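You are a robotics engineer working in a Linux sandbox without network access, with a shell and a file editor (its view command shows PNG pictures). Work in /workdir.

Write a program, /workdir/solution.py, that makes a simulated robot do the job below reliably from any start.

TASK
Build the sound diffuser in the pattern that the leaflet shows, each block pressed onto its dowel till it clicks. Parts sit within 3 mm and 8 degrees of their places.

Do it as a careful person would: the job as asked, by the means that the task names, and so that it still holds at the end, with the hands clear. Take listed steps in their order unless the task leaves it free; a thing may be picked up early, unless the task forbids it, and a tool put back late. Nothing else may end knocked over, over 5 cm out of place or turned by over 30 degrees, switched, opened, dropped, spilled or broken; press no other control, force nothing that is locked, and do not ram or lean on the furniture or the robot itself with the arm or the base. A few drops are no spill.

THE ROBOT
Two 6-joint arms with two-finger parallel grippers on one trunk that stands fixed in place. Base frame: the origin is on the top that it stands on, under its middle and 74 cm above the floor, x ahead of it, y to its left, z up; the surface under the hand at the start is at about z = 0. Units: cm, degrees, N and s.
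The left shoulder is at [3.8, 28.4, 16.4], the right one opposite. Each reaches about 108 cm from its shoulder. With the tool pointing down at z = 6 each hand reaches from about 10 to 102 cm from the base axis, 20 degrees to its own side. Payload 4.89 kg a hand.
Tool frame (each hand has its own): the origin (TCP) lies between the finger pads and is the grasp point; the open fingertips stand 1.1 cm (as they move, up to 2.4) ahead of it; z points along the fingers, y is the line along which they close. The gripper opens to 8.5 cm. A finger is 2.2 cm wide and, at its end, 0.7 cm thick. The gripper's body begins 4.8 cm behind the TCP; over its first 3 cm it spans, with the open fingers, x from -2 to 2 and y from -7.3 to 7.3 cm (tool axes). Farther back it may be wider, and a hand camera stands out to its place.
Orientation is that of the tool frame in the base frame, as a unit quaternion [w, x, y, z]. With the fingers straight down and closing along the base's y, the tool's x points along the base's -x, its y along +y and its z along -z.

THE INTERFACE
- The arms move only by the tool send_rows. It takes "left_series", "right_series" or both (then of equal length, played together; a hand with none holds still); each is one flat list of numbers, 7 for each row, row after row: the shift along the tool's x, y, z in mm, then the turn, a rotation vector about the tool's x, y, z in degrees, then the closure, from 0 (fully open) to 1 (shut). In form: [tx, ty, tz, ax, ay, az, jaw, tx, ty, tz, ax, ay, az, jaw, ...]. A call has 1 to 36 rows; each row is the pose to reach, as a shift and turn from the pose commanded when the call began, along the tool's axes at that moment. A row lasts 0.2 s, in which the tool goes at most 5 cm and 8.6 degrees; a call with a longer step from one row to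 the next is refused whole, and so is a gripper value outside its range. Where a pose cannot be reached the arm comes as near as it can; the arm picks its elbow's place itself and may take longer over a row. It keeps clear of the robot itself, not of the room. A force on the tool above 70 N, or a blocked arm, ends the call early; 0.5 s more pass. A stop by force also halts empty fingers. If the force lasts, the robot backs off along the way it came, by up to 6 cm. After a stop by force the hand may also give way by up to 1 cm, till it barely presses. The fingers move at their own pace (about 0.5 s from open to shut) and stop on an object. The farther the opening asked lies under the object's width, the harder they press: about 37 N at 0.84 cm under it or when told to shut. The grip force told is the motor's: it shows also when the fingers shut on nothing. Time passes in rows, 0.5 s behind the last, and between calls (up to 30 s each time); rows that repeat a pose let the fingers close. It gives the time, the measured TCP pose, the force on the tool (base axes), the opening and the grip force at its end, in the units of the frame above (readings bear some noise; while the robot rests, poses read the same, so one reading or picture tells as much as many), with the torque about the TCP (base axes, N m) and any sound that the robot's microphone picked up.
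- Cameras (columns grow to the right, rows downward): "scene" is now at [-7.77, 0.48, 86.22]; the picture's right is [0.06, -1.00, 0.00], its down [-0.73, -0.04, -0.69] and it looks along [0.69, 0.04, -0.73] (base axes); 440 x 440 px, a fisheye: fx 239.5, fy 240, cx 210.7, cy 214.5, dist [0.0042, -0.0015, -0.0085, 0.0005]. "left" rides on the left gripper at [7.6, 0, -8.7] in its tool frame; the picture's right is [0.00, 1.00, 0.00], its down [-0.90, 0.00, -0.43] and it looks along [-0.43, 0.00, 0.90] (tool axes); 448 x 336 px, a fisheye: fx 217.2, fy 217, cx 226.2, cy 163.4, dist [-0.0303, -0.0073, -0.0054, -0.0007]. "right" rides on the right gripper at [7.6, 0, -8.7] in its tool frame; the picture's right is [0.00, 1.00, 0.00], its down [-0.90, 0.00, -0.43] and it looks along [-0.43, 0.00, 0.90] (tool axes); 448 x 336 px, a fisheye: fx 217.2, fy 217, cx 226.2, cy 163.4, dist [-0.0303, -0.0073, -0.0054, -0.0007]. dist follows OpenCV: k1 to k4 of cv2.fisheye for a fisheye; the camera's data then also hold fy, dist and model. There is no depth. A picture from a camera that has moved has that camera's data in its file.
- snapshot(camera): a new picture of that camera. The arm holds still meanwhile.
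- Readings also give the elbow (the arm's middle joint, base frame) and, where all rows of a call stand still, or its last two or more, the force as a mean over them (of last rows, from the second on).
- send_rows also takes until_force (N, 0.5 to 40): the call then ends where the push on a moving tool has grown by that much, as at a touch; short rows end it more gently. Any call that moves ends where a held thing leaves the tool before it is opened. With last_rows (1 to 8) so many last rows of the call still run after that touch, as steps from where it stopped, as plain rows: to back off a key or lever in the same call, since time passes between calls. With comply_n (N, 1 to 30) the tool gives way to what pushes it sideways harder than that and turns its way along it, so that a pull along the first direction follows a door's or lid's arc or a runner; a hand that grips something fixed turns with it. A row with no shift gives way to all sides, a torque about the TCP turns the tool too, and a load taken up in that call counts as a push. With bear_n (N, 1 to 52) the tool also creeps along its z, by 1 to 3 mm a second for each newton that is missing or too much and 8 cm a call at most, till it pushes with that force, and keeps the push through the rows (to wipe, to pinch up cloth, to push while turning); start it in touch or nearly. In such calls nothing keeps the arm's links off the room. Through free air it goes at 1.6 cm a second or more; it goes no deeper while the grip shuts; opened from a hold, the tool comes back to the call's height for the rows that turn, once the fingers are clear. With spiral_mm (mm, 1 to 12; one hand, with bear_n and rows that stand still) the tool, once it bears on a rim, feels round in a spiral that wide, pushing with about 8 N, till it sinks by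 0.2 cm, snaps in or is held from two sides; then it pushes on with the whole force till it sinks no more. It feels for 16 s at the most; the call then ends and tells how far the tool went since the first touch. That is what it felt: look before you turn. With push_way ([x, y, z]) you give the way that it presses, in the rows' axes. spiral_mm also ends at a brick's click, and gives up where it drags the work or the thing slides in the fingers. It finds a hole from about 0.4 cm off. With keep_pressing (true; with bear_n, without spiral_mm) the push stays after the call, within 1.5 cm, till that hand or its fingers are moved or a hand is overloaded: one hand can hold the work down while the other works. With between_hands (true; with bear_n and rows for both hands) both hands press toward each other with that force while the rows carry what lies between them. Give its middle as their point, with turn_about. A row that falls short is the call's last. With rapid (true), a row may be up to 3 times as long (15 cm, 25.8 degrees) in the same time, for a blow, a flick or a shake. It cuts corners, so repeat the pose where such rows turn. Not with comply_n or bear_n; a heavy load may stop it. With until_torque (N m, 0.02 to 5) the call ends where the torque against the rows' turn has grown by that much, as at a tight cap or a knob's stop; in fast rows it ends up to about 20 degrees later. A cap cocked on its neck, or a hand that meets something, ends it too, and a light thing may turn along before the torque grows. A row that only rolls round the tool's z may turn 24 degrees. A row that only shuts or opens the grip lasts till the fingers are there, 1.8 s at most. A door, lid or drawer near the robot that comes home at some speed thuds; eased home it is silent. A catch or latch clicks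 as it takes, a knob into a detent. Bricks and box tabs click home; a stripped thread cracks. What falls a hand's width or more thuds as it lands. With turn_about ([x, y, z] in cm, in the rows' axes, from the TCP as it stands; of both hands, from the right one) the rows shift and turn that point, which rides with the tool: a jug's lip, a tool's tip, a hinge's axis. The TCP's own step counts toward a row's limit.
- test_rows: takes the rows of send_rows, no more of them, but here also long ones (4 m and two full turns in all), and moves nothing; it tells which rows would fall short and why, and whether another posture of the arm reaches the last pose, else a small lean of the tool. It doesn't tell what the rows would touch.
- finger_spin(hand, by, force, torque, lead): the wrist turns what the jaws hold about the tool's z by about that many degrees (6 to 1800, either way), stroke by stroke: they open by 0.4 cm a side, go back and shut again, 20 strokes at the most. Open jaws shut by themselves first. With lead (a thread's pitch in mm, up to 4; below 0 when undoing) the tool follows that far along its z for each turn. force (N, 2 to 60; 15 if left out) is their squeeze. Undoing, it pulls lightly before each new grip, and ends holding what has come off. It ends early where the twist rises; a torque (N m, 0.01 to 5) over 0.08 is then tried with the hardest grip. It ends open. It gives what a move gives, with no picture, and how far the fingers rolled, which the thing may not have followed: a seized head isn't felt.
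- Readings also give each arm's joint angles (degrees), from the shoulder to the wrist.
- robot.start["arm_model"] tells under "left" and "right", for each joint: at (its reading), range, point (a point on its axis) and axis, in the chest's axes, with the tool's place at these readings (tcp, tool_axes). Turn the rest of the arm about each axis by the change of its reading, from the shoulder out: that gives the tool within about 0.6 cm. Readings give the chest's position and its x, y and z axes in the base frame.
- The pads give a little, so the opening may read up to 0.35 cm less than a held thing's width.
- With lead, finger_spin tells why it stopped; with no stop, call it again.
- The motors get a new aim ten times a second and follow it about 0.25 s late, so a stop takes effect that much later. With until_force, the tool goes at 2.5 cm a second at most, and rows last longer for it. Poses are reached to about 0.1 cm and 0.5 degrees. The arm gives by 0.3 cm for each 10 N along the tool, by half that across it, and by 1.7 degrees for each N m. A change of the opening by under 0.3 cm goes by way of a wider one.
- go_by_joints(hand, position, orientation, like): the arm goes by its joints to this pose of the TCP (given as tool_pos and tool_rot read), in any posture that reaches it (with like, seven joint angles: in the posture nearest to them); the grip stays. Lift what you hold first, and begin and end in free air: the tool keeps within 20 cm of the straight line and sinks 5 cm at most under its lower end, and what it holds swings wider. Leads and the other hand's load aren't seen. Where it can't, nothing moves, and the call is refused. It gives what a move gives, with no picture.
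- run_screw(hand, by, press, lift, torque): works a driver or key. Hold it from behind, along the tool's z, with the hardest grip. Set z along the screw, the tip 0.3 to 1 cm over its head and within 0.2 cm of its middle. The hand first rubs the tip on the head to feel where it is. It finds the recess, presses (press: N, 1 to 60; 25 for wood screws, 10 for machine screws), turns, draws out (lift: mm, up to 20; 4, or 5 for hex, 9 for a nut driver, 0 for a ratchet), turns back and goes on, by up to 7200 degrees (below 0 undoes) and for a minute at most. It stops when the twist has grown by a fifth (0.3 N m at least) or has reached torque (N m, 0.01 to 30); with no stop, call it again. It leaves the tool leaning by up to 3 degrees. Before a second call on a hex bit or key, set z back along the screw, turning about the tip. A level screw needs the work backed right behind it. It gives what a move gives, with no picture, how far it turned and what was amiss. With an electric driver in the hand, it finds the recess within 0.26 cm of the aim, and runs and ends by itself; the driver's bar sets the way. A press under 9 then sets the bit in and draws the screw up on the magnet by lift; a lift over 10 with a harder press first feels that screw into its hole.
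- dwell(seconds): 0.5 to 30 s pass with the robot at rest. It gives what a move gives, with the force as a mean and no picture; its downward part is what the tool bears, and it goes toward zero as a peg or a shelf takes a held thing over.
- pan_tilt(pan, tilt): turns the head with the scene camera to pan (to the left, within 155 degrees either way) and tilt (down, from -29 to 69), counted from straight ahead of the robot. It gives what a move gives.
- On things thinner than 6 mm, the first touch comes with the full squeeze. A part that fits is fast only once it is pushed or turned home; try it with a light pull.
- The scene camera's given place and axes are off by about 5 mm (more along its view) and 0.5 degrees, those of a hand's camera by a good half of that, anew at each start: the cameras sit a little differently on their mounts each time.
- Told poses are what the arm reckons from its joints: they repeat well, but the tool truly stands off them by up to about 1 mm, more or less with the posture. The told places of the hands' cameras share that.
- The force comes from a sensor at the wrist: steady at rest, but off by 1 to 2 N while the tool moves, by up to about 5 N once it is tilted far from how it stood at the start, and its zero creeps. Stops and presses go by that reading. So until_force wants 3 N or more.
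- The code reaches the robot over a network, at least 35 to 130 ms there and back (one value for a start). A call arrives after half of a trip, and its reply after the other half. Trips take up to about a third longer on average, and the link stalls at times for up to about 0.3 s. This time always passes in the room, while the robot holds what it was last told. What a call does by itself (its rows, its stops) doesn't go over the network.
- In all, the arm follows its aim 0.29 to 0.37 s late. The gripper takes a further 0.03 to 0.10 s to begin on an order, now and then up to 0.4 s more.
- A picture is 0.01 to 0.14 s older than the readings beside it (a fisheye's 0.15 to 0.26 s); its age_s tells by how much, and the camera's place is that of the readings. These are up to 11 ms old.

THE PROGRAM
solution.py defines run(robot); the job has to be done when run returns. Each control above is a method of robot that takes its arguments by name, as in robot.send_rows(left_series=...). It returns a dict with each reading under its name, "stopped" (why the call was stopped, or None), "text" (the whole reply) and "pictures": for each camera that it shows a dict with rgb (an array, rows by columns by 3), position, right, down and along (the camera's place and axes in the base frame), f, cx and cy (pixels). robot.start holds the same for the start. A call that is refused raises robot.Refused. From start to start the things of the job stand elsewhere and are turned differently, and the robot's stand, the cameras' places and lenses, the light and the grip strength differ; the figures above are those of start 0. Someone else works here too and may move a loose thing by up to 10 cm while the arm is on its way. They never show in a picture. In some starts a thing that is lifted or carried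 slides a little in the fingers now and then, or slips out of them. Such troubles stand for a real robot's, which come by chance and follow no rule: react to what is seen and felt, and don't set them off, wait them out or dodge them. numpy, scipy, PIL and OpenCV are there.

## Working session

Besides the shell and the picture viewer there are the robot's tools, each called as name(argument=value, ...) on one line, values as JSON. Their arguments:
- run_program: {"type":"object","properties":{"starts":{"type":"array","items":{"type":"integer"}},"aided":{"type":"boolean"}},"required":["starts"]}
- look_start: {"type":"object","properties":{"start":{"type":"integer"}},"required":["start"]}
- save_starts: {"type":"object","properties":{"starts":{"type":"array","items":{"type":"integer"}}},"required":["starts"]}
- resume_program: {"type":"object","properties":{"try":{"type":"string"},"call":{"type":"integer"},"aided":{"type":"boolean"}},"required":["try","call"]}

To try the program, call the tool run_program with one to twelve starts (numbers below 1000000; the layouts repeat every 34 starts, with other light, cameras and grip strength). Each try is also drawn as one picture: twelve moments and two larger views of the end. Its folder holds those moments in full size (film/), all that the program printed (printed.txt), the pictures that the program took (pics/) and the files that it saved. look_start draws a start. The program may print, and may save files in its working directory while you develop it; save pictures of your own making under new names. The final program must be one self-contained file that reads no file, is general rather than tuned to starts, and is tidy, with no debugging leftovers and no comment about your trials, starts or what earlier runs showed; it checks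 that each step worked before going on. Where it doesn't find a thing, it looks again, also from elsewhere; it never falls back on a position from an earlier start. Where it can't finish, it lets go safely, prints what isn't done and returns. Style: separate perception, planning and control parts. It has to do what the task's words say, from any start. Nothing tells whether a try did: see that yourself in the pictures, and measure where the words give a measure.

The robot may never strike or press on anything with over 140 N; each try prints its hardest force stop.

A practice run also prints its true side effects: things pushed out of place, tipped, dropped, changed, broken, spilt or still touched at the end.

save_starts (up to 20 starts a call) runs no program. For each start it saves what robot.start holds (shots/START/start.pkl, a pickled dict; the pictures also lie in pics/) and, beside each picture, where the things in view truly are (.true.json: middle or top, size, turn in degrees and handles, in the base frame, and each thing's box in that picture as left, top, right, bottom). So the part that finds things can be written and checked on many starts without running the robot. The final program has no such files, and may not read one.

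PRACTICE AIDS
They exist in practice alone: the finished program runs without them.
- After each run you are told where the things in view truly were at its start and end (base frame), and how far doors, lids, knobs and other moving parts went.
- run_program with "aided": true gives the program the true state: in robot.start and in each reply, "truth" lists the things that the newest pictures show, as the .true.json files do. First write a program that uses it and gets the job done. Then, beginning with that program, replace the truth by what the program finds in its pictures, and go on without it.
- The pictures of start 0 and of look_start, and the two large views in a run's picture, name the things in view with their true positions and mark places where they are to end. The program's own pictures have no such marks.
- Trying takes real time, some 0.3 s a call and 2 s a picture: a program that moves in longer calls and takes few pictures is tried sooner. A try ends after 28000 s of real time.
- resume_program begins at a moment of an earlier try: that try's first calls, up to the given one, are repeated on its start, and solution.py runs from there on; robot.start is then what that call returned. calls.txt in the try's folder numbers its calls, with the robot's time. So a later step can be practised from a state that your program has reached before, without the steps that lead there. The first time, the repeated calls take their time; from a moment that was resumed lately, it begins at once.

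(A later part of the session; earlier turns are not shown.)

```bash
cd /workdir; cat parts/p5_planning.py
```

```text
# ======================================================================================
# Planning
# ======================================================================================
TRAVEL_HEIGHT = 15.0  # fingers and loads travel above the tallest block
TRAVEL_MARGIN = 2.0
GRASP_MARGIN = 0.25
SELF_MARGIN = 0.6  # the robot keeps about this far from itself
ARM_GAP = 1.5  # between one arm and the way of the other
MOST_TILT = 62.0  # of the tool from straight down
RELEASE_OPENING = 5.6
MOST_MOVES = 3  # of a block that is only set aside
MOST_DRAGS = 6
RESTING = (np.eye(3), turn(Y, 90), turn(Y, -90), turn(Y, 180))  # standing, lying either way, on its head
PARKED = ((-5, 60, 55, 90, 0), (-10, 35, 25, 90, 0))  # joints 2 to 6
UPRIGHT = (-10, 25, 15, 90, 0)
NO_SPHERES = np.zeros((0, 4))


def other(side):
    return next(name for name in SIDES if name != side)


def tilt(R):
    """Degrees by which the fingers lean from straight down."""
    return angle_between(R[:3, 2], -Z)


def backed(T, by):
    return shifted(T, -by * T[:3, 2])


def lowest_tip(R):
    """The lowest point of the shut fingertips in the tool frame, when the tool is turned by R."""
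    return np.array([*(-np.sign(np.round(R[2, :2], 1)) * (1.1, 0.6)), tip_lead(0)])


def centred(grasp):
    """The same grasp, with the block's axes chosen so that the fingers close along its y."""
    return flat_pose(0, 0, 90 - 90 * round(heading(grasp[:3, 1]) / 90)) @ grasp


def load_spheres(colour, grasp, radius=0.0):
    """Spheres along the edges of a held block, in the tool frame."""
    points = apply(inverse(grasp), block_outline(colour, 1.5).points)
    return np.column_stack([points, np.full(len(points), radius)])


@functools.lru_cache(maxsize=None)
def grasps(colour):
    """(cost, tool pose in the block's axes) for each way to hold a block, with the fingers closing along its y."""
    block, found = Box(np.eye(4), block_size(colour)), []
    for pitch in (0, 180, *(sign * a for a in (15, 32, 45, 58, 75, 90, 105, 122, 135, 148, 165) for sign in (1, -1))):
        R = turn(Y, pitch) @ DOWN
        side, _, end = np.sign(np.round(-R[:, 2], 3))
        endwise = abs(R[2, 2]) > 0.9
        holds = ((0, 1.8, 0), (0.3, 0.95, 0)) if endwise else ((0, 2.3, 0), (0.2, 1.5, 0), (0.2, 2.3, 0.7), (0.4, 1.5, 0.7))
        for cost, inset, aside in holds + (((0.5, 0.85, 0), (0.6, 0.85, 0.7)) if colour == "cream" else ()):
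            pinch = np.array([side * aside, 0, end * max(block.half[2] - inset, 0)])
            grasp = backed(pose(R, pinch), tip_lead(WIDTH) - 1.0)
            palm = moved_spheres(grasp, gripper_spheres(WIDTH)[1])
            if (block.distance(palm[:, :3]) - palm[:, 3]).min() > 0.15 and not any(np.allclose(grasp, g) for _, g in found):
                found.append((cost, grasp))
    return found


def onward_grasp(colour, R):
    """A plain grasp for taking a block on towards its dowel, when it rests turned by R."""
    options = [flat_pose(0, 0, spin) @ grasp for _, grasp in grasps(colour) for spin in (0, 180)]
    return min((grasp for grasp in options if tilt(R @ grasp[:3, :3]) < 46), key=lambda grasp: tilt(grasp) - R[2] @ grasp[:3, 0])


@dataclass
class Move:
    """A route to a pose in free air, from where the hand looks and then goes on to its goal."""
    side: str
    legs: list
    goal: np.ndarray = None
    opening: float = None
    block: Block = None
    cell: tuple = None
    slide: np.ndarray = None  # by how much the block is dragged, where it can't be grasped

    @property
    def ready(self):
        return self.legs[-1][-1]


class Planner:
    def __init__(self, arms, hands, world):
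        self.arms, self.hands, self.world = arms, hands, world
        self.failures = []  # (side, tool pose) that didn't work out
        self.hold_yaw = True  # till it is known what stands near the shoulders
        self.wanted = NO_SPHERES  # the room for which blocks are being moved aside
        self.drags = 0  # since a block last clicked home

    # ---- collisions

    def joints(self, side):
        return self.arms[side].inverse(self.hands[side].T)[0][0]

    def body_spheres(self, side):
        return self.arms[side].spheres(self.hands[side].T, self.hands[side].opening)[0]

    def fixtures(self, bulk=0.0):
        return np.concatenate([grown(MAST, bulk / 2)] + [grown(arm.foot, bulk) for arm in self.arms.values()])

    def load(self, side):
        hand = self.hands[side]
        return load_spheres(hand.block.colour, hand.grasp) if hand.block else NO_SPHERES

    def free_yaws(self, side):
        """The span through which the first joint turns without sweeping a block away with the shoulder housing."""
        yaws = np.arange(-170.0, 171)
        now = self.joints(side)[0]
        if self.hold_yaw:
            return now - 1, now + 1
        ball, room = self.arms[side].shoulder_ball(yaws), np.full(len(yaws), 9.0)
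        for box in self.world.loose + self.world.placed_boxes():
            room = np.minimum(room, box.distance(ball) - SHOULDER_RADIUS)
        blocked = yaws[(room < min(0.4, np.interp(now, yaws, room) - 0.05)) & (np.abs(yaws - now) > 0.5)]
        return blocked[blocked < now].max(initial=yaws[0]), blocked[blocked > now].min(initial=yaws[-1])

    def clearance(self, side, poses, opening, load=NO_SPHERES, margin=0.0, but=None, beside=NO_SPHERES):
        """For each tool pose, the room that is left beyond the margin; below 0 it collides or is out of reach."""
        poses = np.reshape(poses, (-1, 4, 4))
        arm = self.arms[side]
        q, spare = arm.inverse(poses)
        low, high = self.free_yaws(side)
        result = np.full(len(poses), -9.0)
        reached = (spare > 1.5) & (q[:, 0] > low) & (q[:, 0] < high)
        if not reached.any():
            return result
        housing, upper, fore, wrist = arm.links(q[reached])
        pads, rest = gripper_spheres(round(opening, 1))
        hand = moved_spheres(poses[reached], grown(np.concatenate([pads, grown(rest, 0.2), load]), margin))
        links = grown(np.concatenate([upper[:, 1:], fore, wrist], 1), 0.3)
        moving = np.concatenate([hand, links], 1)
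        room = np.minimum((hand[..., 2] - hand[..., 3]).min(1), 3.0)
        index, spheres = np.repeat(np.arange(len(moving)), moving.shape[1]), moving.reshape(-1, 4)
        for box in [block for block in self.world.loose if block is not but] + self.world.standing_boxes():
            reach = np.abs(box.T[:3, :3]) @ box.half + 3
            near = np.flatnonzero(spheres[:, 2] - spheres[:, 3] < box.centre[2] + reach[2])
            near = near[(np.abs(spheres[near, :2] - box.centre[:2]) < reach[:2] + spheres[near, 3:]).all(1)]
            np.minimum.at(room, index[near], box.distance(spheres[near, :3]) - spheres[near, 3])
        bare = moved_spheres(poses[reached], np.concatenate([pads, rest]))
        ends = np.concatenate([bare, wrist, moved_spheres(poses[reached], load)], 1)
        outer = np.concatenate([ends, fore], 1)
        gaps = [sphere_gap(outer, self.fixtures(FOOT_BULK)), sphere_gap(ends, np.concatenate([housing, upper[:, :7]], 1)),
                sphere_gap(bare, fore) + 0.5, sphere_gap(upper, MAST) + 3.5]
        if len(beside):
            gaps.append(sphere_gap(np.concatenate([outer, upper, housing], 1), beside))
        result[reached] = np.minimum(room, np.min(gaps, axis=0) - SELF_MARGIN)
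        return result

    def effort(self, side, poses):
        """Cost of taking a hand to each pose: far joint travel, reaching across, joints near their limits, past failures."""
        poses = np.reshape(poses, (-1, 4, 4))
        q, spare = self.arms[side].inverse(poses)
        cost = (np.abs(q - self.joints(side)).max(1) / 250 + 0.04 * np.maximum(20 - spare, 0)
                + 0.03 * np.maximum(-SIDES[side] * poses[:, 1, 3], 0))
        return cost + 0.8 * self.failed(poses, [side])

    def failed(self, poses, sides=SIDES):
        """How often a pose like each of these didn't work out."""
        count = np.zeros(len(poses))
        for side, T in self.failures:
            alike = (poses[:, :3, :3] * T[:3, :3]).sum((1, 2)) > 2.75
            count += alike & (np.linalg.norm(poses[:, :3, 3] - T[:3, 3], axis=1) < 3) & (side in sides)
        return count

    # ---- routes

    def swing(self, side, A, B):
        """Poses on the way from A to B by the joints, with an even climb."""
        arm = self.arms[side]
        start, end = arm.inverse([A, B])[0]
        share = np.linspace(0, 1, 2 + int(max(np.abs(end - start).max() / 6, np.abs(end - start)[:3].max() / 2)))[1:]
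        poses = arm.forward(start + share[:, None] * (end - start))
        poses[:, 2, 3] = A[2, 3] + share * (B[2, 3] - A[2, 3])
        poses[-1] = B
        return poses

    def ways_out(self, side, T):
        """Ways in which a hand may rise: straight up, back along the fingers, away from its shoulder or towards it."""
        away = unit((T[:3, 3] - self.arms[side].base) * (1, 1, 0))
        return [way for way in unit([Z, Z - T[:3, 2], -T[:3, 2], Z + 0.4 * away, Z + away, Z - away]) if way[2] > 0.3]

    def route(self, side, goal, beside=NO_SPHERES):
        """Legs that take a hand up, across and down to a pose; None if there are none."""
        hand, arm, load = self.hands[side], self.arms[side], self.load(side)
        carried = np.concatenate([*gripper_spheres(round(hand.opening, 1)), load])

        def room(poses):
            return self.clearance(side, poses, hand.opening, load, TRAVEL_MARGIN, beside=beside).min()

        def raised(poses, height):
            poses = np.array(poses)
            spheres = moved_spheres(poses, carried)
            poses[..., 2, 3] += np.maximum(height - (spheres[..., 2] - spheres[..., 3]).min(-1), 0)
            return poses

        def above(T, height, least):
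            tops = [shifted(T, (raised(T, height) - T)[2, 3] * way / way[2]) for way in self.ways_out(side, T)]
            return next((top for top in tops if room(straight(T, top)) >= least), None)

        present = room(hand.T)
        distance, angle = gap(hand.T, goal)
        if distance < 5 and angle < 20 and room(straight(hand.T, goal)) >= min(0.0, present - 0.05):
            return [straight(hand.T, goal)]
        ways = ((TRAVEL_HEIGHT, False), (22, False), (30, False), (36, False), (22, True), (36, True))
        for give, (height, detour) in itertools.product((0.05, 0.5) if present < 0 else (0.05,), ways):
            tightest = min(0.0, present - give)
            stops = [above(hand.T, height, tightest), above(goal, height, 0.0)]
            if any(stop is None for stop in stops):
                continue
            if detour:
                stops[1:1] = arm.forward(np.array([(yaw, 0, 85, 85, 90, roll) for yaw, *_, roll in arm.inverse(stops)[0]]))
            legs = [list(raised(self.swing(side, A, B), height)) for A, B in zip(stops, stops[1:])]
            rooms = self.clearance(side, np.concatenate(legs), hand.opening, load, TRAVEL_MARGIN, beside=beside)
            if rooms[2:].min(initial=rooms[-1]) >= 0 and rooms.min() >= tightest:
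                return [straight(hand.T, stops[0]), *legs, straight(stops[-1], goal)]
        return None

    def free_pose(self, side, poses, opening, load=NO_SPHERES):
        """The first of the poses that has the room needed for travel."""
        room = self.clearance(side, poses, opening, load, TRAVEL_MARGIN)
        return poses[int(np.argmax(room > 0.05))] if room.max() > 0.05 else None

    def unfolding(self, side, q):
        """Joint angles that take an arm which is stretched out or bent another way up, round and to its rest."""
        planned, spare = self.arms[side].inverse(self.hands[side].T)
        if np.abs(planned[0] - q).max() < 10 and spare[0] > 15 and q[0] < 60:
            return []
        yaw = q[0] if q[0] < 60 else 25  # the shoulder housing passes behind the foot on the way there
        stops = np.array([q, (q[0], *UPRIGHT[:2], *q[3:]), (q[0], *UPRIGHT), (yaw, *UPRIGHT), (yaw, *PARKED[0])])
        return [step for a, b in zip(stops, stops[1:]) for step in np.linspace(a, b, 1 + int(np.ceil(np.abs(b - a).max() / 40)))[1:]]

    def is_parked(self, side):
        yaw, *rest = self.joints(side)
        return yaw < 20 and any(np.abs(np.subtract(rest, shape)).max() < 3 for shape in PARKED)

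    def parking(self, side, needed=NO_SPHERES):
        """A route to a raised rest that keeps off the spheres which the other arm needs."""
        arm = self.arms[side]
        yaws = [self.joints(side)[0], *np.arange(-75.0, 91, 15)]
        options = sorted((abs(yaw + 15) / 50 + k, (yaw, *shape)) for yaw in yaws for k, shape in enumerate(PARKED))
        poses = arm.forward(np.array([q for _, q in options]))
        for T in poses[self.clearance(side, poses, self.hands[side].opening, margin=TRAVEL_MARGIN) > 0]:
            if not len(needed) or sphere_gap(arm.spheres(T, FULL_OPENING)[0], needed) > ARM_GAP + 1:
                legs = self.route(side, T, beside=self.body_spheres(other(side)))
                if legs:
                    return legs
        return None

    def swept(self, move):
        """Spheres that the arm fills in a move."""
        poses = np.concatenate(move.legs + ([] if move.goal is None else [straight(move.ready, move.goal)]))
        poses = np.concatenate([poses[::3], [move.ready], poses[-1:]])
        load = moved_spheres(poses, self.load(move.side))
        return np.concatenate([self.arms[move.side].spheres(poses, FULL_OPENING), load], 1).reshape(-1, 4)

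    # ---- where to look from

    def viewpoint(self, point, distance, way=Z, spread=20, sides=SIDES, unlike=(), but=None):
        """A move to where a hand's camera sees a point, if it can be from the given way and unlike the given views."""
        onto = turn_onto(Z, way)
        ways = [(0, unit(way))] + [(0.45 * k, onto @ turn(axis, k * spread) @ Z) for k in (1, 2) for axis in compass(8)]
        screens = [box for box in self.world.screens(but) if box.distance(point) > 0]
        costs, poses = [], []
        for cost, out in ways:
            eye = point + distance * out
            hidden = any(box.hides(eye, point + 0.5 * CORNERS, 0.3).any() for box in screens)
            if angle_between(out, Z) < 60 and not hidden:
                for roll in range(0, 360, 45):
                    R = turn_onto(Z, out) @ turn(Z, roll) @ DOWN @ turn(Y, 15)
                    costs.append(cost + sum(1.2 * max(0, 1 - angle_between(view.eye - point, out) / 35)
                                            + 0.8 * max(0, 1 - angle_between(view.axes[0], R[:, 1]) / 110) for view in unlike))
                    poses.append(pose(R, eye - R @ CAMERA_AT))
        trials = [(cost + 0.3 * self.is_parked(side), side, T) for side in sides if poses and not self.hands[other(side)].block
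                  for cost, T, room in zip(costs + self.effort(side, poses), poses, self.clearance(
                      side, poses, self.hands[side].opening, self.load(side), TRAVEL_MARGIN)) if room > 0]
< truncated lines 282-301 >
... 270)]
                tools = [T for T in tools if tilt(T) <= most_tilt]
                later = self.later_cost(side, block, grasp, purpose) if tools else None
                if later is not None:
                    options += [(cost + later + (tilt(T) / 60) ** 2, T) for T in tools]
            if not options:
                continue
            costs, tools = (np.array(column) for column in zip(*options))
            costs += self.effort(side, tools)
            shut = self.clearance(side, tools, WIDTH, but=block)
            usable = (shut > margin) & (self.failed(tools) < 2)
            costs, tools, shut = costs[usable], tools[usable], shut[usable]
            for narrowness, opening in ((0, 7.4), (0.3, 6.4), (0.8, 5.6)) if len(tools) else ():
                room = self.clearance(side, tools, opening, but=block)
                total = costs + narrowness + np.maximum(1.2 - room, 0) + np.maximum(0.6 - shut, 0)
                trials += [(cost, side, T, opening) for cost, T, r in zip(total, tools, room) if r > margin]
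        routes = 0
        for _, side, T, opening in sorted(trials, key=lambda trial: trial[0]):
            ready = self.free_pose(side, [backed(T, by) for by in (7, 10, 13, 17)], FULL_OPENING)
            if (ready is not None and self.clearance(side, straight(ready, T), opening, but=block).min() > margin
                    and self.lift(side, T, block)):
                legs, routes = self.route(side, ready), routes + 1
                if legs or routes == 6:
                    return legs and Move(side, legs, T, opening, block)
        return None

    def later_cost(self, side, block, grasp, purpose):
        """What a grasp costs when the block is put down again; None if it doesn't serve the purpose."""
        if purpose == "seat":
            return tilt(grasp) / 10 if self.seatings(side, block.colour, grasp) else None
        for R in RESTING:
            gain = block.turns_left() - Block(block.colour, pose(R)).turns_left()
            if gain >= (purpose == "turn") and tilt(R @ grasp[:3, :3]) <= MOST_TILT:
                return (tilt(R @ grasp[:3, :3]) / 60) ** 2 - gain
        return None

    def lift(self, side, tool, block):
        """Poses that lift a block clear of its neighbours."""
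        load = load_spheres(block.colour, inverse(block.T) @ tool, -0.6)
        lifts = [[shifted(tool, by * way) for by in np.arange(1.0, 12)] for way in self.ways_out(side, tool)]
        lifts = [poses for poses in lifts if self.clearance(side, poses, WIDTH, load, but=block).min() > 0]
        return max(lifts, default=None,
                   key=lambda poses: min(0, self.clearance(side, poses[-1], WIDTH, load, TRAVEL_MARGIN + 0.6, but=block)[0]))

    def slides(self, block):
        """Ways in which a block can slide on the level, the shortest first."""
        world = self.world
        outline = apply(block.T, block_outline(block.colour, 1.5).points)
        things = world.screens(block) + world.frame_boxes() + world.leaflet_boxes() + world.keep_out()
        feet = self.fixtures()
        for slide in (length * way for length in (8, 12, 16) for way in compass(16)):
            path = outline + np.linspace(0, 1, 9)[:, None, None] * slide
            over = world.board_edge(path) < 0.3
            room = np.min([box.distance(path).min(1) for box in things]
                          + [(np.linalg.norm(path[..., None, :] - feet[:, :3], axis=-1) - feet[:, 3]).min((1, 2))], axis=0)
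            if ((over[-1] == over[0].all()).all() and (over <= over[0]).all() and room.min() > min(0.5, room[0] - 0.1)
                    and world.on_desk(path[-1], 1).all() and 8 < (block.centre + slide)[0] < 64):
                yield slide

    def graspable_at(self, block, slide):
        here, block.T = block.T, shifted(block.T, slide)
        move, block.T = self.pick(block, "shift"), here
        return move is not None

    def drag(self, block):
        """A move to slide a low block, under the shut fingertips, to where it can be grasped."""
        upright = np.abs(block.T[2, :3]).argmax()
        top = block.centre + block.half[upright] * np.sign(block.T[2, upright]) * block.T[:3, upright]
        if top[2] > 7 or self.drags >= MOST_DRAGS:
            return None
        turns = [turn(axis, lean) @ turn(Z, roll) @ DOWN for lean in (0, 15, 30, 42, 54) for axis in compass(12 if lean else 1)
                 for roll in range(0, 360, 45)]
        for slide in self.slides(block):
            touch = top - 0.9 * unit(slide) + 0.6 * Z  # behind the middle, or the block would tip over
            tools = np.array([pose(R, touch - R @ lowest_tip(R)) for R in turns])
            trials = [(cost + (tilt(T) / 45) ** 2 + max(0, 1.5 - room), side, T) for side in SIDES for cost, T, room in zip(
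                self.effort(side, tools), tools, self.clearance(side, tools, 0, but=block)) if room > GRASP_MARGIN]
            if not trials or not all(self.graspable_at(block, share * slide) for share in (1, 0.7)):
                continue
            for _, side, T in sorted(trials, key=lambda trial: trial[0])[:30]:
                end = shifted(T, slide)
                ready = self.free_pose(side, [backed(T, by) for by in (7, 10, 13, 17)], FULL_OPENING)
                path = [*straight(T if ready is None else ready, T), *straight(T, end), *straight(end, backed(end, 7))]
                legs = ready is not None and self.clearance(side, path, 0, but=block).min() > GRASP_MARGIN and self.route(side, ready)
                if legs:
                    return Move(side, legs, T, 0, block, slide=slide)
        return None

    def hindrances(self, blocks):
        """Loose blocks that may keep the arms from these, the likeliest first."""
        def nearness(block):
            to_base = min(np.hypot(*(block.centre - arm.base)[:2]) for arm in self.arms.values())
            tall = block.corners()[:, 2].max() > 7
            return min(*(np.linalg.norm(block.centre - target.centre) for target in blocks if target is not block),
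                       self.world.frame_boxes()[0].distance(block.centre) + 2, to_base - 10 if tall else 99)

        return sorted((block for block in self.world.loose if blocks and nearness(block) < 16), key=nearness)

    def advance(self, block, tight=False):
        """A move that brings a block of the due colour nearer to its dowel, if only to a roomier spot."""
        return (self.pick(block, "turn" if block.turns_left() else "seat", tight)
                or (block.moves < 2 and (tight or not block.turns_left()) and self.pick(block, "shift", tight)))

    def frees(self, blocks, due):
        """A move that could take a due block if these blocks were gone."""
        loose, self.world.loose = self.world.loose, [block for block in self.world.loose if block not in blocks]
        freed = next(filter(None, (self.advance(block, tight=True) for block in due if block not in blocks)), None)
        self.world.loose = loose
        return freed

    def picks(self):
        """Tries at a next move, the best first: off the frame, the colour that is due, then what is in its way."""
        world, self.wanted = self.world, NO_SPHERES
        due = sorted((block for block in world.loose if block.colour == world.due()), key=Block.turns_left)
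        for block in world.loose:
            outline = apply(block.T, block_outline(block.colour, 1.1).points)
            if world.frame_boxes()[0].distance(outline * (1, 1, 0)).min() < 0.3:
                yield (block in due and self.advance(block)) or self.pick(block, "shift") or self.pick(block, "shift", True)
        yield from (self.advance(block) for block in due)
        hindrances = [block for block in self.hindrances(due) if block.moves < MOST_MOVES]
        yield from (self.advance(block, tight=True) for block in due)
        for count in (1, 2, 3, len(hindrances)):
            for group in itertools.combinations(hindrances[:len(hindrances) if count > 3 else 8 - count], count):
                freed = self.frees(group, due)
                if freed:
                    spheres = self.swept(freed)
                    self.wanted = spheres[spheres[:, 2] - spheres[:, 3] < TRAVEL_HEIGHT - 2]
                    yield from (self.pick(block, "shift", tight) for tight in (False, True) for block in group)
        yield from (self.drag(block) for block in due if not self.pick(block, "shift", True))
        yield from (self.pick(block, "shift", True) for block in due + hindrances if block.moves < (MOST_MOVES if block in due else 1))

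    def next_pick(self):
        return next(filter(None, self.picks()), None)

    # ---- putting down

    def seatings(self, side, colour, grasp):
        """(cost, cell, tool pose) for each way to press a block home that is held so."""
        if tilt(grasp) > 20:
            return []
        world = self.world
        cells = [cell for cell in world.free_cells(colour) for _ in range(4)]
        tools = np.array([world.frame @ seat(cell, colour) @ flat_pose(0, 0, 90 * k) @ grasp for k, cell in enumerate(cells)])
        if not cells:
            return []
        room = np.min([self.clearance(side, [shifted(T, by * Z) for T in tools], opening)
                       for opening, by in ((WIDTH, 0), (RELEASE_OPENING, 0), (RELEASE_OPENING, 3), (WIDTH, 7))], axis=0)
        eyes = tools[:, :2, :3] @ CAMERA_AT + tools[:, :2, 3]
        to_base = np.min([np.linalg.norm(tools[:, :2, 3] - arm.base[:2], axis=1) for arm in self.arms.values()], axis=0)
        costs = (self.effort(side, tools) + 0.06 * np.linalg.norm(eyes - world.frame[:2, 3], axis=1)
                 + np.maximum(1.0 - room, 0) + 0.5 * np.maximum(27 - to_base, 0))
        return sorted((trial for trial, r in zip(zip(costs, cells, tools), room) if r > 0.2), key=lambda trial: trial[0])

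    def seating(self, side):
        """A move to over a free dowel for the held block."""
        hand, world = self.hands[side], self.world
        colour = hand.block.colour
        tallest = max([DOWEL_TOP - PLATE_TOP] + [HEIGHTS[placed] for placed in world.placed.values()])
        for _, cell, T in self.seatings(side, colour, hand.grasp)[:6]:
            column = apply(T, self.load(side)[:, :3])[None] + np.arange(0, 12, 2.0)[:, None, None] * Z
            if any(block.distance(column).min() < 0.3 for block in world.loose) or BRACKET.distance(column).min() < -0.1:
                continue
            ready = self.free_pose(side, [shifted(T, (tallest + by) * Z) for by in (2.5, 5.5, 9, 13)], WIDTH, self.load(side))
            legs = ready is not None and self.route(side, ready)
            if legs:
                return Move(side, legs, T, cell=cell)
        return None

    def descent(self, move):
        """Tool poses from over a cell to just over its dowel, each as far from the neighbours as can be."""
        world = self.world
        across = np.linspace(-1, 1, 7)
        footprint = apply(world.frame, grid(across, across, [0]) * WIDTH / 2 + (*PITCH * cell_offset(move.cell), 0))
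        shifts = 0.3 * grid(across, across, [0]) @ world.frame[:3, :3].T
        neighbours = [(round(box.corners()[:, 2].max(), 1), box.distance(shifts[:, None] + footprint + box.centre[2] * Z).min(1))
                      for box in world.placed_boxes() + [BRACKET]]
        stops = []
        for level in sorted({top for top, gaps in neighbours if gaps.min() < 0.7}, reverse=True):
            least = np.min([gaps for top, gaps in neighbours if top >= level], axis=0)
            best = shifts[(least - 0.1 * np.linalg.norm(shifts, axis=1)).argmax()]
            stops += [best + (level + 0.8) * Z, best + (level - 0.5) * Z]
        return [shifted(move.goal, stop - PLATE_TOP * Z) for stop in (*stops, (DOWEL_TOP + 0.4) * Z)]

    def free_spots(self, colour, near, radius):
        """(cost, point) of flat places with room for a block and the hand, out of the way of the blocks that are due."""
        world = self.world
        spots = grid(np.arange(16, 59, 2.5), np.arange(world.desk[0] + 10, world.desk[1] - 7, 2.5), [0])
        edge = world.board_edge(spots)
        spots[edge < 0, 2] = BOARD_SIZE[2]
        boxes = world.loose + world.frame_boxes() + world.leaflet_boxes()
        room = np.min([box.distance(spots + 3 * Z) for box in boxes], axis=0) - radius
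        to_base = np.min([np.linalg.norm(spots[:, :2] - arm.base[:2], axis=1) for arm in self.arms.values()], axis=0)
        costs = (0.4 * np.maximum(7 - room, 0) + 0.3 * np.maximum(11 - world.frame_boxes()[0].distance(spots), 0)
                 + 0.3 * np.maximum(32 - to_base, 0) + 0.025 * np.linalg.norm(spots[:, :2] - near[:2], axis=1))
        for block in world.loose:
            if block.colour == world.due() != colour:
                costs += 0.25 * np.maximum(20 - block.distance(spots), 0)
        if len(self.wanted):
            apart = np.linalg.norm(spots[:, None, :2] - self.wanted[:, :2], axis=-1) - self.wanted[:, 3]
            costs += 3 * (apart.min(1) < radius + 1)
        usable = (np.abs(edge) > radius + 0.8) & (room > 1.5) & (to_base > 26)
        chosen = []
        for cost, spot in sorted(zip(costs[usable], spots[usable]), key=lambda pair: pair[0]):
            if len(chosen) < 20 and all(np.linalg.norm(spot - taken) > 4.5 for _, taken in chosen):
                chosen.append((cost, spot))
        return chosen

    def set_down(self, side):
        """A move to over a free spot, where the held block comes to rest as near to upright as the grasp lets it."""
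        hand = self.hands[side]
        for R in (*RESTING, DOWN @ hand.grasp[:3, :3].T):
            if tilt(R @ hand.grasp[:3, :3]) > MOST_TILT + 10:
                continue
            extent = np.abs(R) @ hand.block.half
            rise = max(extent[2], tip_lead(WIDTH) + 0.35 - R[2] @ hand.grasp[:3, 3])
            options = [(cost, pose(turn(Z, yaw) @ R, spot + rise * Z) @ hand.grasp)
                       for cost, spot in self.free_spots(hand.block.colour, hand.T[:3, 3], np.hypot(*extent[:2]))
                       for yaw in range(0, 360, 30)]
            if not options:
                continue
            costs, tools = (np.array(column) for column in zip(*options))
            room = np.min([self.clearance(side, [backed(T, by) for T in tools], opening)
                           for opening, by in ((WIDTH, 0), (7.0, 0), (7.0, 4), (7.0, 9))], axis=0)
            onward = self.clearance(side, tools @ inverse(hand.grasp) @ onward_grasp(hand.block.colour, R), 7.4)
            costs += self.effort(side, tools) + np.maximum(1.5 - room, 0) + 3 * np.clip(1.2 - onward, 0, 1)
            for i in [i for i in np.argsort(costs) if room[i] > GRASP_MARGIN][:12]:
                ready = self.free_pose(side, [shifted(tools[i], by * Z) for by in (3, 6, 10, 14)], WIDTH, self.load(side))
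                legs = ready is not None and self.route(side, ready)
                if legs:
                    return Move(side, legs, tools[i])
        return None
```

```bash
cd /workdir; sed -n 278,303p parts/p5_planning.py; cat parts/p6_control.py; cat dv.py; cat why.py
```

```text
                    poses.append(pose(R, eye - R @ CAMERA_AT))
        trials = [(cost + 0.3 * self.is_parked(side), side, T) for side in sides if poses and not self.hands[other(side)].block
                  for cost, T, room in zip(costs + self.effort(side, poses), poses, self.clearance(
                      side, poses, self.hands[side].opening, self.load(side), TRAVEL_MARGIN)) if room > 0]
        tries = 0
        for _, side, T in sorted(trials, key=lambda trial: trial[0]):
            arm = self.arms[side]
            own = np.concatenate([part[0] for part in arm.links(arm.inverse(T)[0], bulk=(1, 0))] + [self.fixtures()])
            if sphere_gap(bead(apply(T, CAMERA_AT), point, 1.0, 2.0)[:-1], own) > 0:
                legs, tries = self.route(side, T), tries + 1
                if legs or tries == 8:
                    return legs and Move(side, legs)
        return None

    # ---- picking

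    def pick(self, block, purpose, tight=False):
        """A move to take a block: to "seat" it, to "turn" it a quarter nearer to upright, or to "shift" it."""
        margin, most_tilt = (0.0, MOST_TILT + 8) if tight else (GRASP_MARGIN, MOST_TILT)
        trials = []
        for side in SIDES:
            options = []
            for cost, grasp in grasps(block.colour):
                tools = [block.T @ flat_pose(0, 0, spin) @ grasp for spin in (0, 90, 180, 270)]
                tools = [T for T in tools if tilt(T) <= most_tilt]
                later = self.later_cost(side, block, grasp, purpose) if tools else None
# ======================================================================================
# Control
# ======================================================================================
class Setback(Exception):
    """A step didn't work out; the job looks again and plans anew."""


class Stuck(Exception):
    """The job can't go on."""


def paced(start, leg, stride):
    """One pose for each row along a leg: at most `stride` cm or its like in degrees, and eased at both ends."""
    path = [start, *leg]
    lengths = np.cumsum([0] + [max(d, a / 1.65, 1e-6) for d, a in map(gap, path, path[1:])])
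    if lengths[-1] < 1e-3:
        return []
    pace = np.ones(int(np.ceil(lengths[-1] / stride)) + 1)
    pace[[0, -1]] = 0.5
    marks = np.cumsum(pace) / pace.sum() * lengths[-1]
    after = np.minimum(np.searchsorted(lengths, marks), len(path) - 1)
    return [blend(path[i - 1], path[i], (mark - lengths[i - 1]) / (lengths[i] - lengths[i - 1])) for mark, i in zip(marks, after)]


class Body:
    """Moves the arms and takes the pictures."""

    def __init__(self, robot):
        self.robot, self.reading = robot, robot.start
        self.arms = {side: Arm(side, robot.start) for side in SIDES}
        self.hands = {side: Hand(self.measured(side)) for side in SIDES}
        self.lenses = {camera: Lens() for camera in (*SIDES, "scene")}
        self.jaws = dict.fromkeys(SIDES, 0.0)
        self.clicked = False

    def measured(self, side):
        w, x, y, z = self.reading[side + "_tool_rot"]
        return pose(Rotation.from_quat([x, y, z, w]).as_matrix(), self.reading[side + "_tool_pos"])

    def joints(self, side):
        """The angles of the six joints that move."""
        return np.delete(self.reading[side + "_joint angles"], 2)

    def width(self, side):
        return self.reading[side + "_grip_width"]

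    def holds_block(self, side):
        return self.jaws[side] == 1 and abs(self.width(side) - WIDTH) < 0.4

    def send(self, side, poses, **options):
        """One call of rows; tells whether it ran to its end."""
        hand = self.hands[side]
        rows = []
        for T in poses:
            step = inverse(hand.T) @ T
            rows += [*(10 * step[:3, 3]), *rotvec(step[:3, :3]), self.jaws[side]]
        try:
            self.reading = self.robot.send_rows(**{side + "_series": [float(value) for value in rows]}, **options)
        except self.robot.Refused as refusal:
            raise Setback(f"a move was refused: {refusal}")
        self.clicked |= "snap" in str(self.reading.get("heard"))
        stopped = self.reading["stopped"]
        hand.T = self.measured(side) if stopped or "bear_n" in options else poses[-1]
        return not stopped

    def follow(self, side, legs, stride=4.6, **options):
        """Runs along legs of poses; tells whether the hand got to their end."""
        poses = [self.hands[side].T]
        for leg in legs:
            poses += paced(poses[-1], leg, stride)
        poses = poses[1:] + poses[-1:]
        while poses:
            count = 1
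            while count < min(36, len(poses)) and gap(self.hands[side].T, poses[count])[1] < 100:
                count += 1
            if not self.send(side, poses[:count], **options):
                return False
            poses = poses[count:]
        return True

    def travel(self, side, legs, stride=4.6):
        """Runs along legs through free air."""
        arrived = self.follow(side, legs, stride)
        hand = self.hands[side]
        distance, angle = gap(self.measured(side), hand.T)
        if distance > 0.15 or angle > 0.8:
            hand.T = self.measured(side)
        if not arrived or distance > 1.5 or angle > 5:
            raise Setback(f"the {side} hand didn't arrive: {self.reading['stopped']}")

    def set_joints(self, side, q):
        """Goes by the joints to these angles."""
        T = self.arms[side].forward(np.array([q]))[0]
        try:
            self.reading = self.robot.go_by_joints(hand=side, position=T[:3, 3].tolist(), like=np.insert(q, 2, 0).tolist(),
                                                   orientation=np.roll(Rotation.from_matrix(T[:3, :3]).as_quat(), 1).tolist())
        except self.robot.Refused as refusal:
            raise Setback(f"a move was refused: {refusal}")
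        self.hands[side].T = self.measured(side)
        if np.abs(self.joints(side) - q).max() > 20:
            raise Setback(f"the {side} arm didn't take its posture")

    def feel(self, side, poses, force, stride=0.5):
        """Runs slowly along poses; tells whether the hand met that force on the way."""
        return not self.follow(side, [poses], stride, until_force=force)

    def bear_down(self, side, poses, force, **options):
        down = [float(value) for value in -Z @ self.hands[side].T[:3, :3]]
        self.send(side, poses, bear_n=force, push_way=down, **options)

    def search_hole(self, side):
        """Feels round for the dowel with the held block, and presses it on."""
        self.bear_down(side, [self.hands[side].T] * 5, 12, spiral_mm=4)

    def wipe(self, side, slide):
        """Slides the hand on the level, with a light push down."""
        T = self.hands[side].T
        self.bear_down(side, [T] * 4 + paced(T, [shifted(T, slide)], 0.55), 6)

    def relax(self, side):
        """Takes the push off the hand, which stays where it is."""
        self.send(side, [self.measured(side)] * 2)

    def grip(self, side, opening):
        self.jaws[side] = 1 - opening / FULL_OPENING
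        self.send(side, [self.hands[side].T])
        self.hands[side].opening = WIDTH if self.holds_block(side) else max(opening, self.width(side))

    def turn_head(self, pan, tilt_down):
        self.reading = self.robot.pan_tilt(pan=pan, tilt=tilt_down)

    def view(self, camera, picture):
        spheres = [MAST, BRACKET_SPHERES]
        for side, arm in self.arms.items():
            spheres += [arm.foot, arm.spheres(self.measured(side), self.width(side), bulk=(1, 0, 0, 0))[0]]
        return View(picture, self.lenses[camera], np.concatenate(spheres))

    def look(self, camera):
        return self.view(camera, self.robot.snapshot(camera=camera)["pictures"][camera])


def go(body, planner, move):
    """Runs the route of a move, once the other arm has made way for all of it."""
    idle, needed = other(move.side), planner.swept(move)
    in_the_way = sphere_gap(planner.body_spheres(idle), needed) < ARM_GAP
    if in_the_way or not planner.is_parked(idle):
        legs = planner.parking(idle, needed)
        if legs:
            body.travel(idle, legs)
    try:
        if sphere_gap(planner.body_spheres(idle), needed) < ARM_GAP:
            body.travel(move.side, planner.parking(move.side) or [])
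            raise Setback(f"the {idle} arm can't make way")
        body.travel(move.side, move.legs)
    except Setback:
        planner.failures.append((move.side, move.ready if move.goal is None else move.goal))
        raise


from core import *; import tools, pickle, time, sys, glob
from off import tpose, draw
np.set_printoptions(precision=2, suppress=True, linewidth=200)
class Run:
    def __init__(s, name):
        s.path=glob.glob('runs/'+name)[0]; s.D=pickle.load(open(s.path+'/dev.pkl','rb')); s.S=s.D['shots']
        st=tools.start(0); s.arms={k:Arm(k,st) for k in SIDES}
    def view(s,i):
        sh=s.S[i]; r=sh['reading']; pic=dict(sh['pic']); pic['rgb']=cv2.imdecode(sh['png'],1)
        sp=np.concatenate([MAST,BRACKET_SPHERES]+[s.arms[k].spheres(tpose(r,k),r[k+'_grip_width'],(1,0,0,0))[0] for k in SIDES]+[a.foot for a in s.arms.values()])
        if not hasattr(s,'lenses'):
            s.lenses={}
            for c,(e,h) in s.D['state']['lenses'].items():
                l=Lens(); l.error=e; l.hue=h; s.lenses[c]=l
        v=View(pic,s.lenses[sh['cam']],sp); v.cam=sh['cam']; v.reading=r; v.state=sh['state']; v.n=i; return v
    def world(s,i=None):
        st=s.D['state'] if i is None else s.S[i]['state']; w=World(); w.frame=st['frame']; w.sheet=st['sheet']; w.desk=st['desk']
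        w.boards=[Box(T,BOARD_SIZE) for T in st['boards']]; w.pattern=dict(st['pattern']); w.placed=dict(st['placed'])
        for c,T,ek,m in st['loose']:
            b=Block(c,T); b.ends_known=ek; b.moves=m; w.loose.append(b)
        return w
    def planner(s,i=None):
        st=s.D['state'] if i is None else s.S[i]['state']; w=s.world(i)
        hands={k:Hand(T,o,Block(c,np.eye(4)) if c else None,g) for k,(T,o,c,g) in st['hands'].items()}
        p=Planner(s.arms,hands,w); p.hold_yaw=False; return p
    def img(s,i,sc=1,boxes=True):
        v=s.view(i); im=np.ascontiguousarray(cv2.resize(v.rgb.astype(np.uint8),None,fx=sc,fy=sc,interpolation=cv2.INTER_CUBIC))
        if boxes:
            w=s.world(i)
            for b in w.loose+w.placed_boxes()+w.frame_boxes()[:1]:
                if v.sees(b.centre[None]).all() or True:
                    if (b.centre-v.eye)@v.axes[2]>2: draw(im,v,b,(0,255,0),sc)
            for k,(T,o,c,g) in v.state['hands'].items():
                if c: draw(im,v,Box(tpose(v.reading,k)@inverse(g),block_size(c)),(255,0,255),sc)
        cv2.putText(im,f"{i} {v.cam} t={v.reading['t']:.0f}",(4,14),0,0.45,(255,255,0),1); return im
def save(ims,path,cols=3):
    h=max(i.shape[0] for i in ims); w=max(i.shape[1] for i in ims); rows=(len(ims)+cols-1)//cols
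    M=np.zeros((rows*h,cols*w,3),np.uint8)
    for k,i in enumerate(ims): M[k//cols*h:k//cols*h+i.shape[0],k%cols*w:k%cols*w+i.shape[1]]=i
    cv2.imwrite(path,M[...,::-1])
if __name__=='__main__':
    R=Run(sys.argv[1]); save([R.img(int(i),1,sys.argv[2]=='b') for i in sys.argv[3:]],'v/a.png',min(3,len(sys.argv)-3))
from dv import *
import collections
def why(p,b,purpose):
    C=collections.Counter()
    for side in SIDES:
        print(side,'yaws',p.free_yaws(side),p.joints(side).round())
        for cost,g in grasps(b.colour):
            for spin in (0,90,180,270):
                T=b.T@flat_pose(0,0,spin)@g
                if tilt(T)>MOST_TILT: continue
                if p.later_cost(side,b,g,purpose) is None: C[side,'later']+=1; continue
                q,sp=p.arms[side].inverse(T)
                if sp[0]<1.5: C[side,'reach']+=1; continue
                c=p.clearance(side,T,WIDTH,but=b)[0]
                if c==-9: C[side,'yaw']+=1; continue
                if c<=GRASP_MARGIN: C[side,'shut',round(max(c,-3))]+=1; continue
                ops=[o for o in (7.4,6.4,5.6) if p.clearance(side,T,o,but=b)[0]>GRASP_MARGIN]
                if not ops: C[side,'open']+=1; continue
                ready=p.free_pose(side,[backed(T,by) for by in (7,10,13,17)],FULL_OPENING)
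                if ready is None: C[side,'ready']+=1; continue
                if p.clearance(side,straight(ready,T),ops[-1],but=b).min()<=GRASP_MARGIN: C[side,'approach']+=1; continue
                if not p.lift(side,T,b): C[side,'lift']+=1; continue
                if not p.route(side,ready): C[side,'route']+=1; continue
                C[side,'OK']+=1
    print(sorted(C.items(),key=str))
if __name__=='__main__':
    R=Run(sys.argv[1]); p=R.planner(None if sys.argv[2]=='-' else int(sys.argv[2]))
    print(p.world.desk, p.world.sheet[:3,3])
    for b in p.world.loose:
        if b.colour==p.world.due(): print(b.colour,b.centre,b.T[:3,2],b.ends_known); why(p,b,'shift')
```

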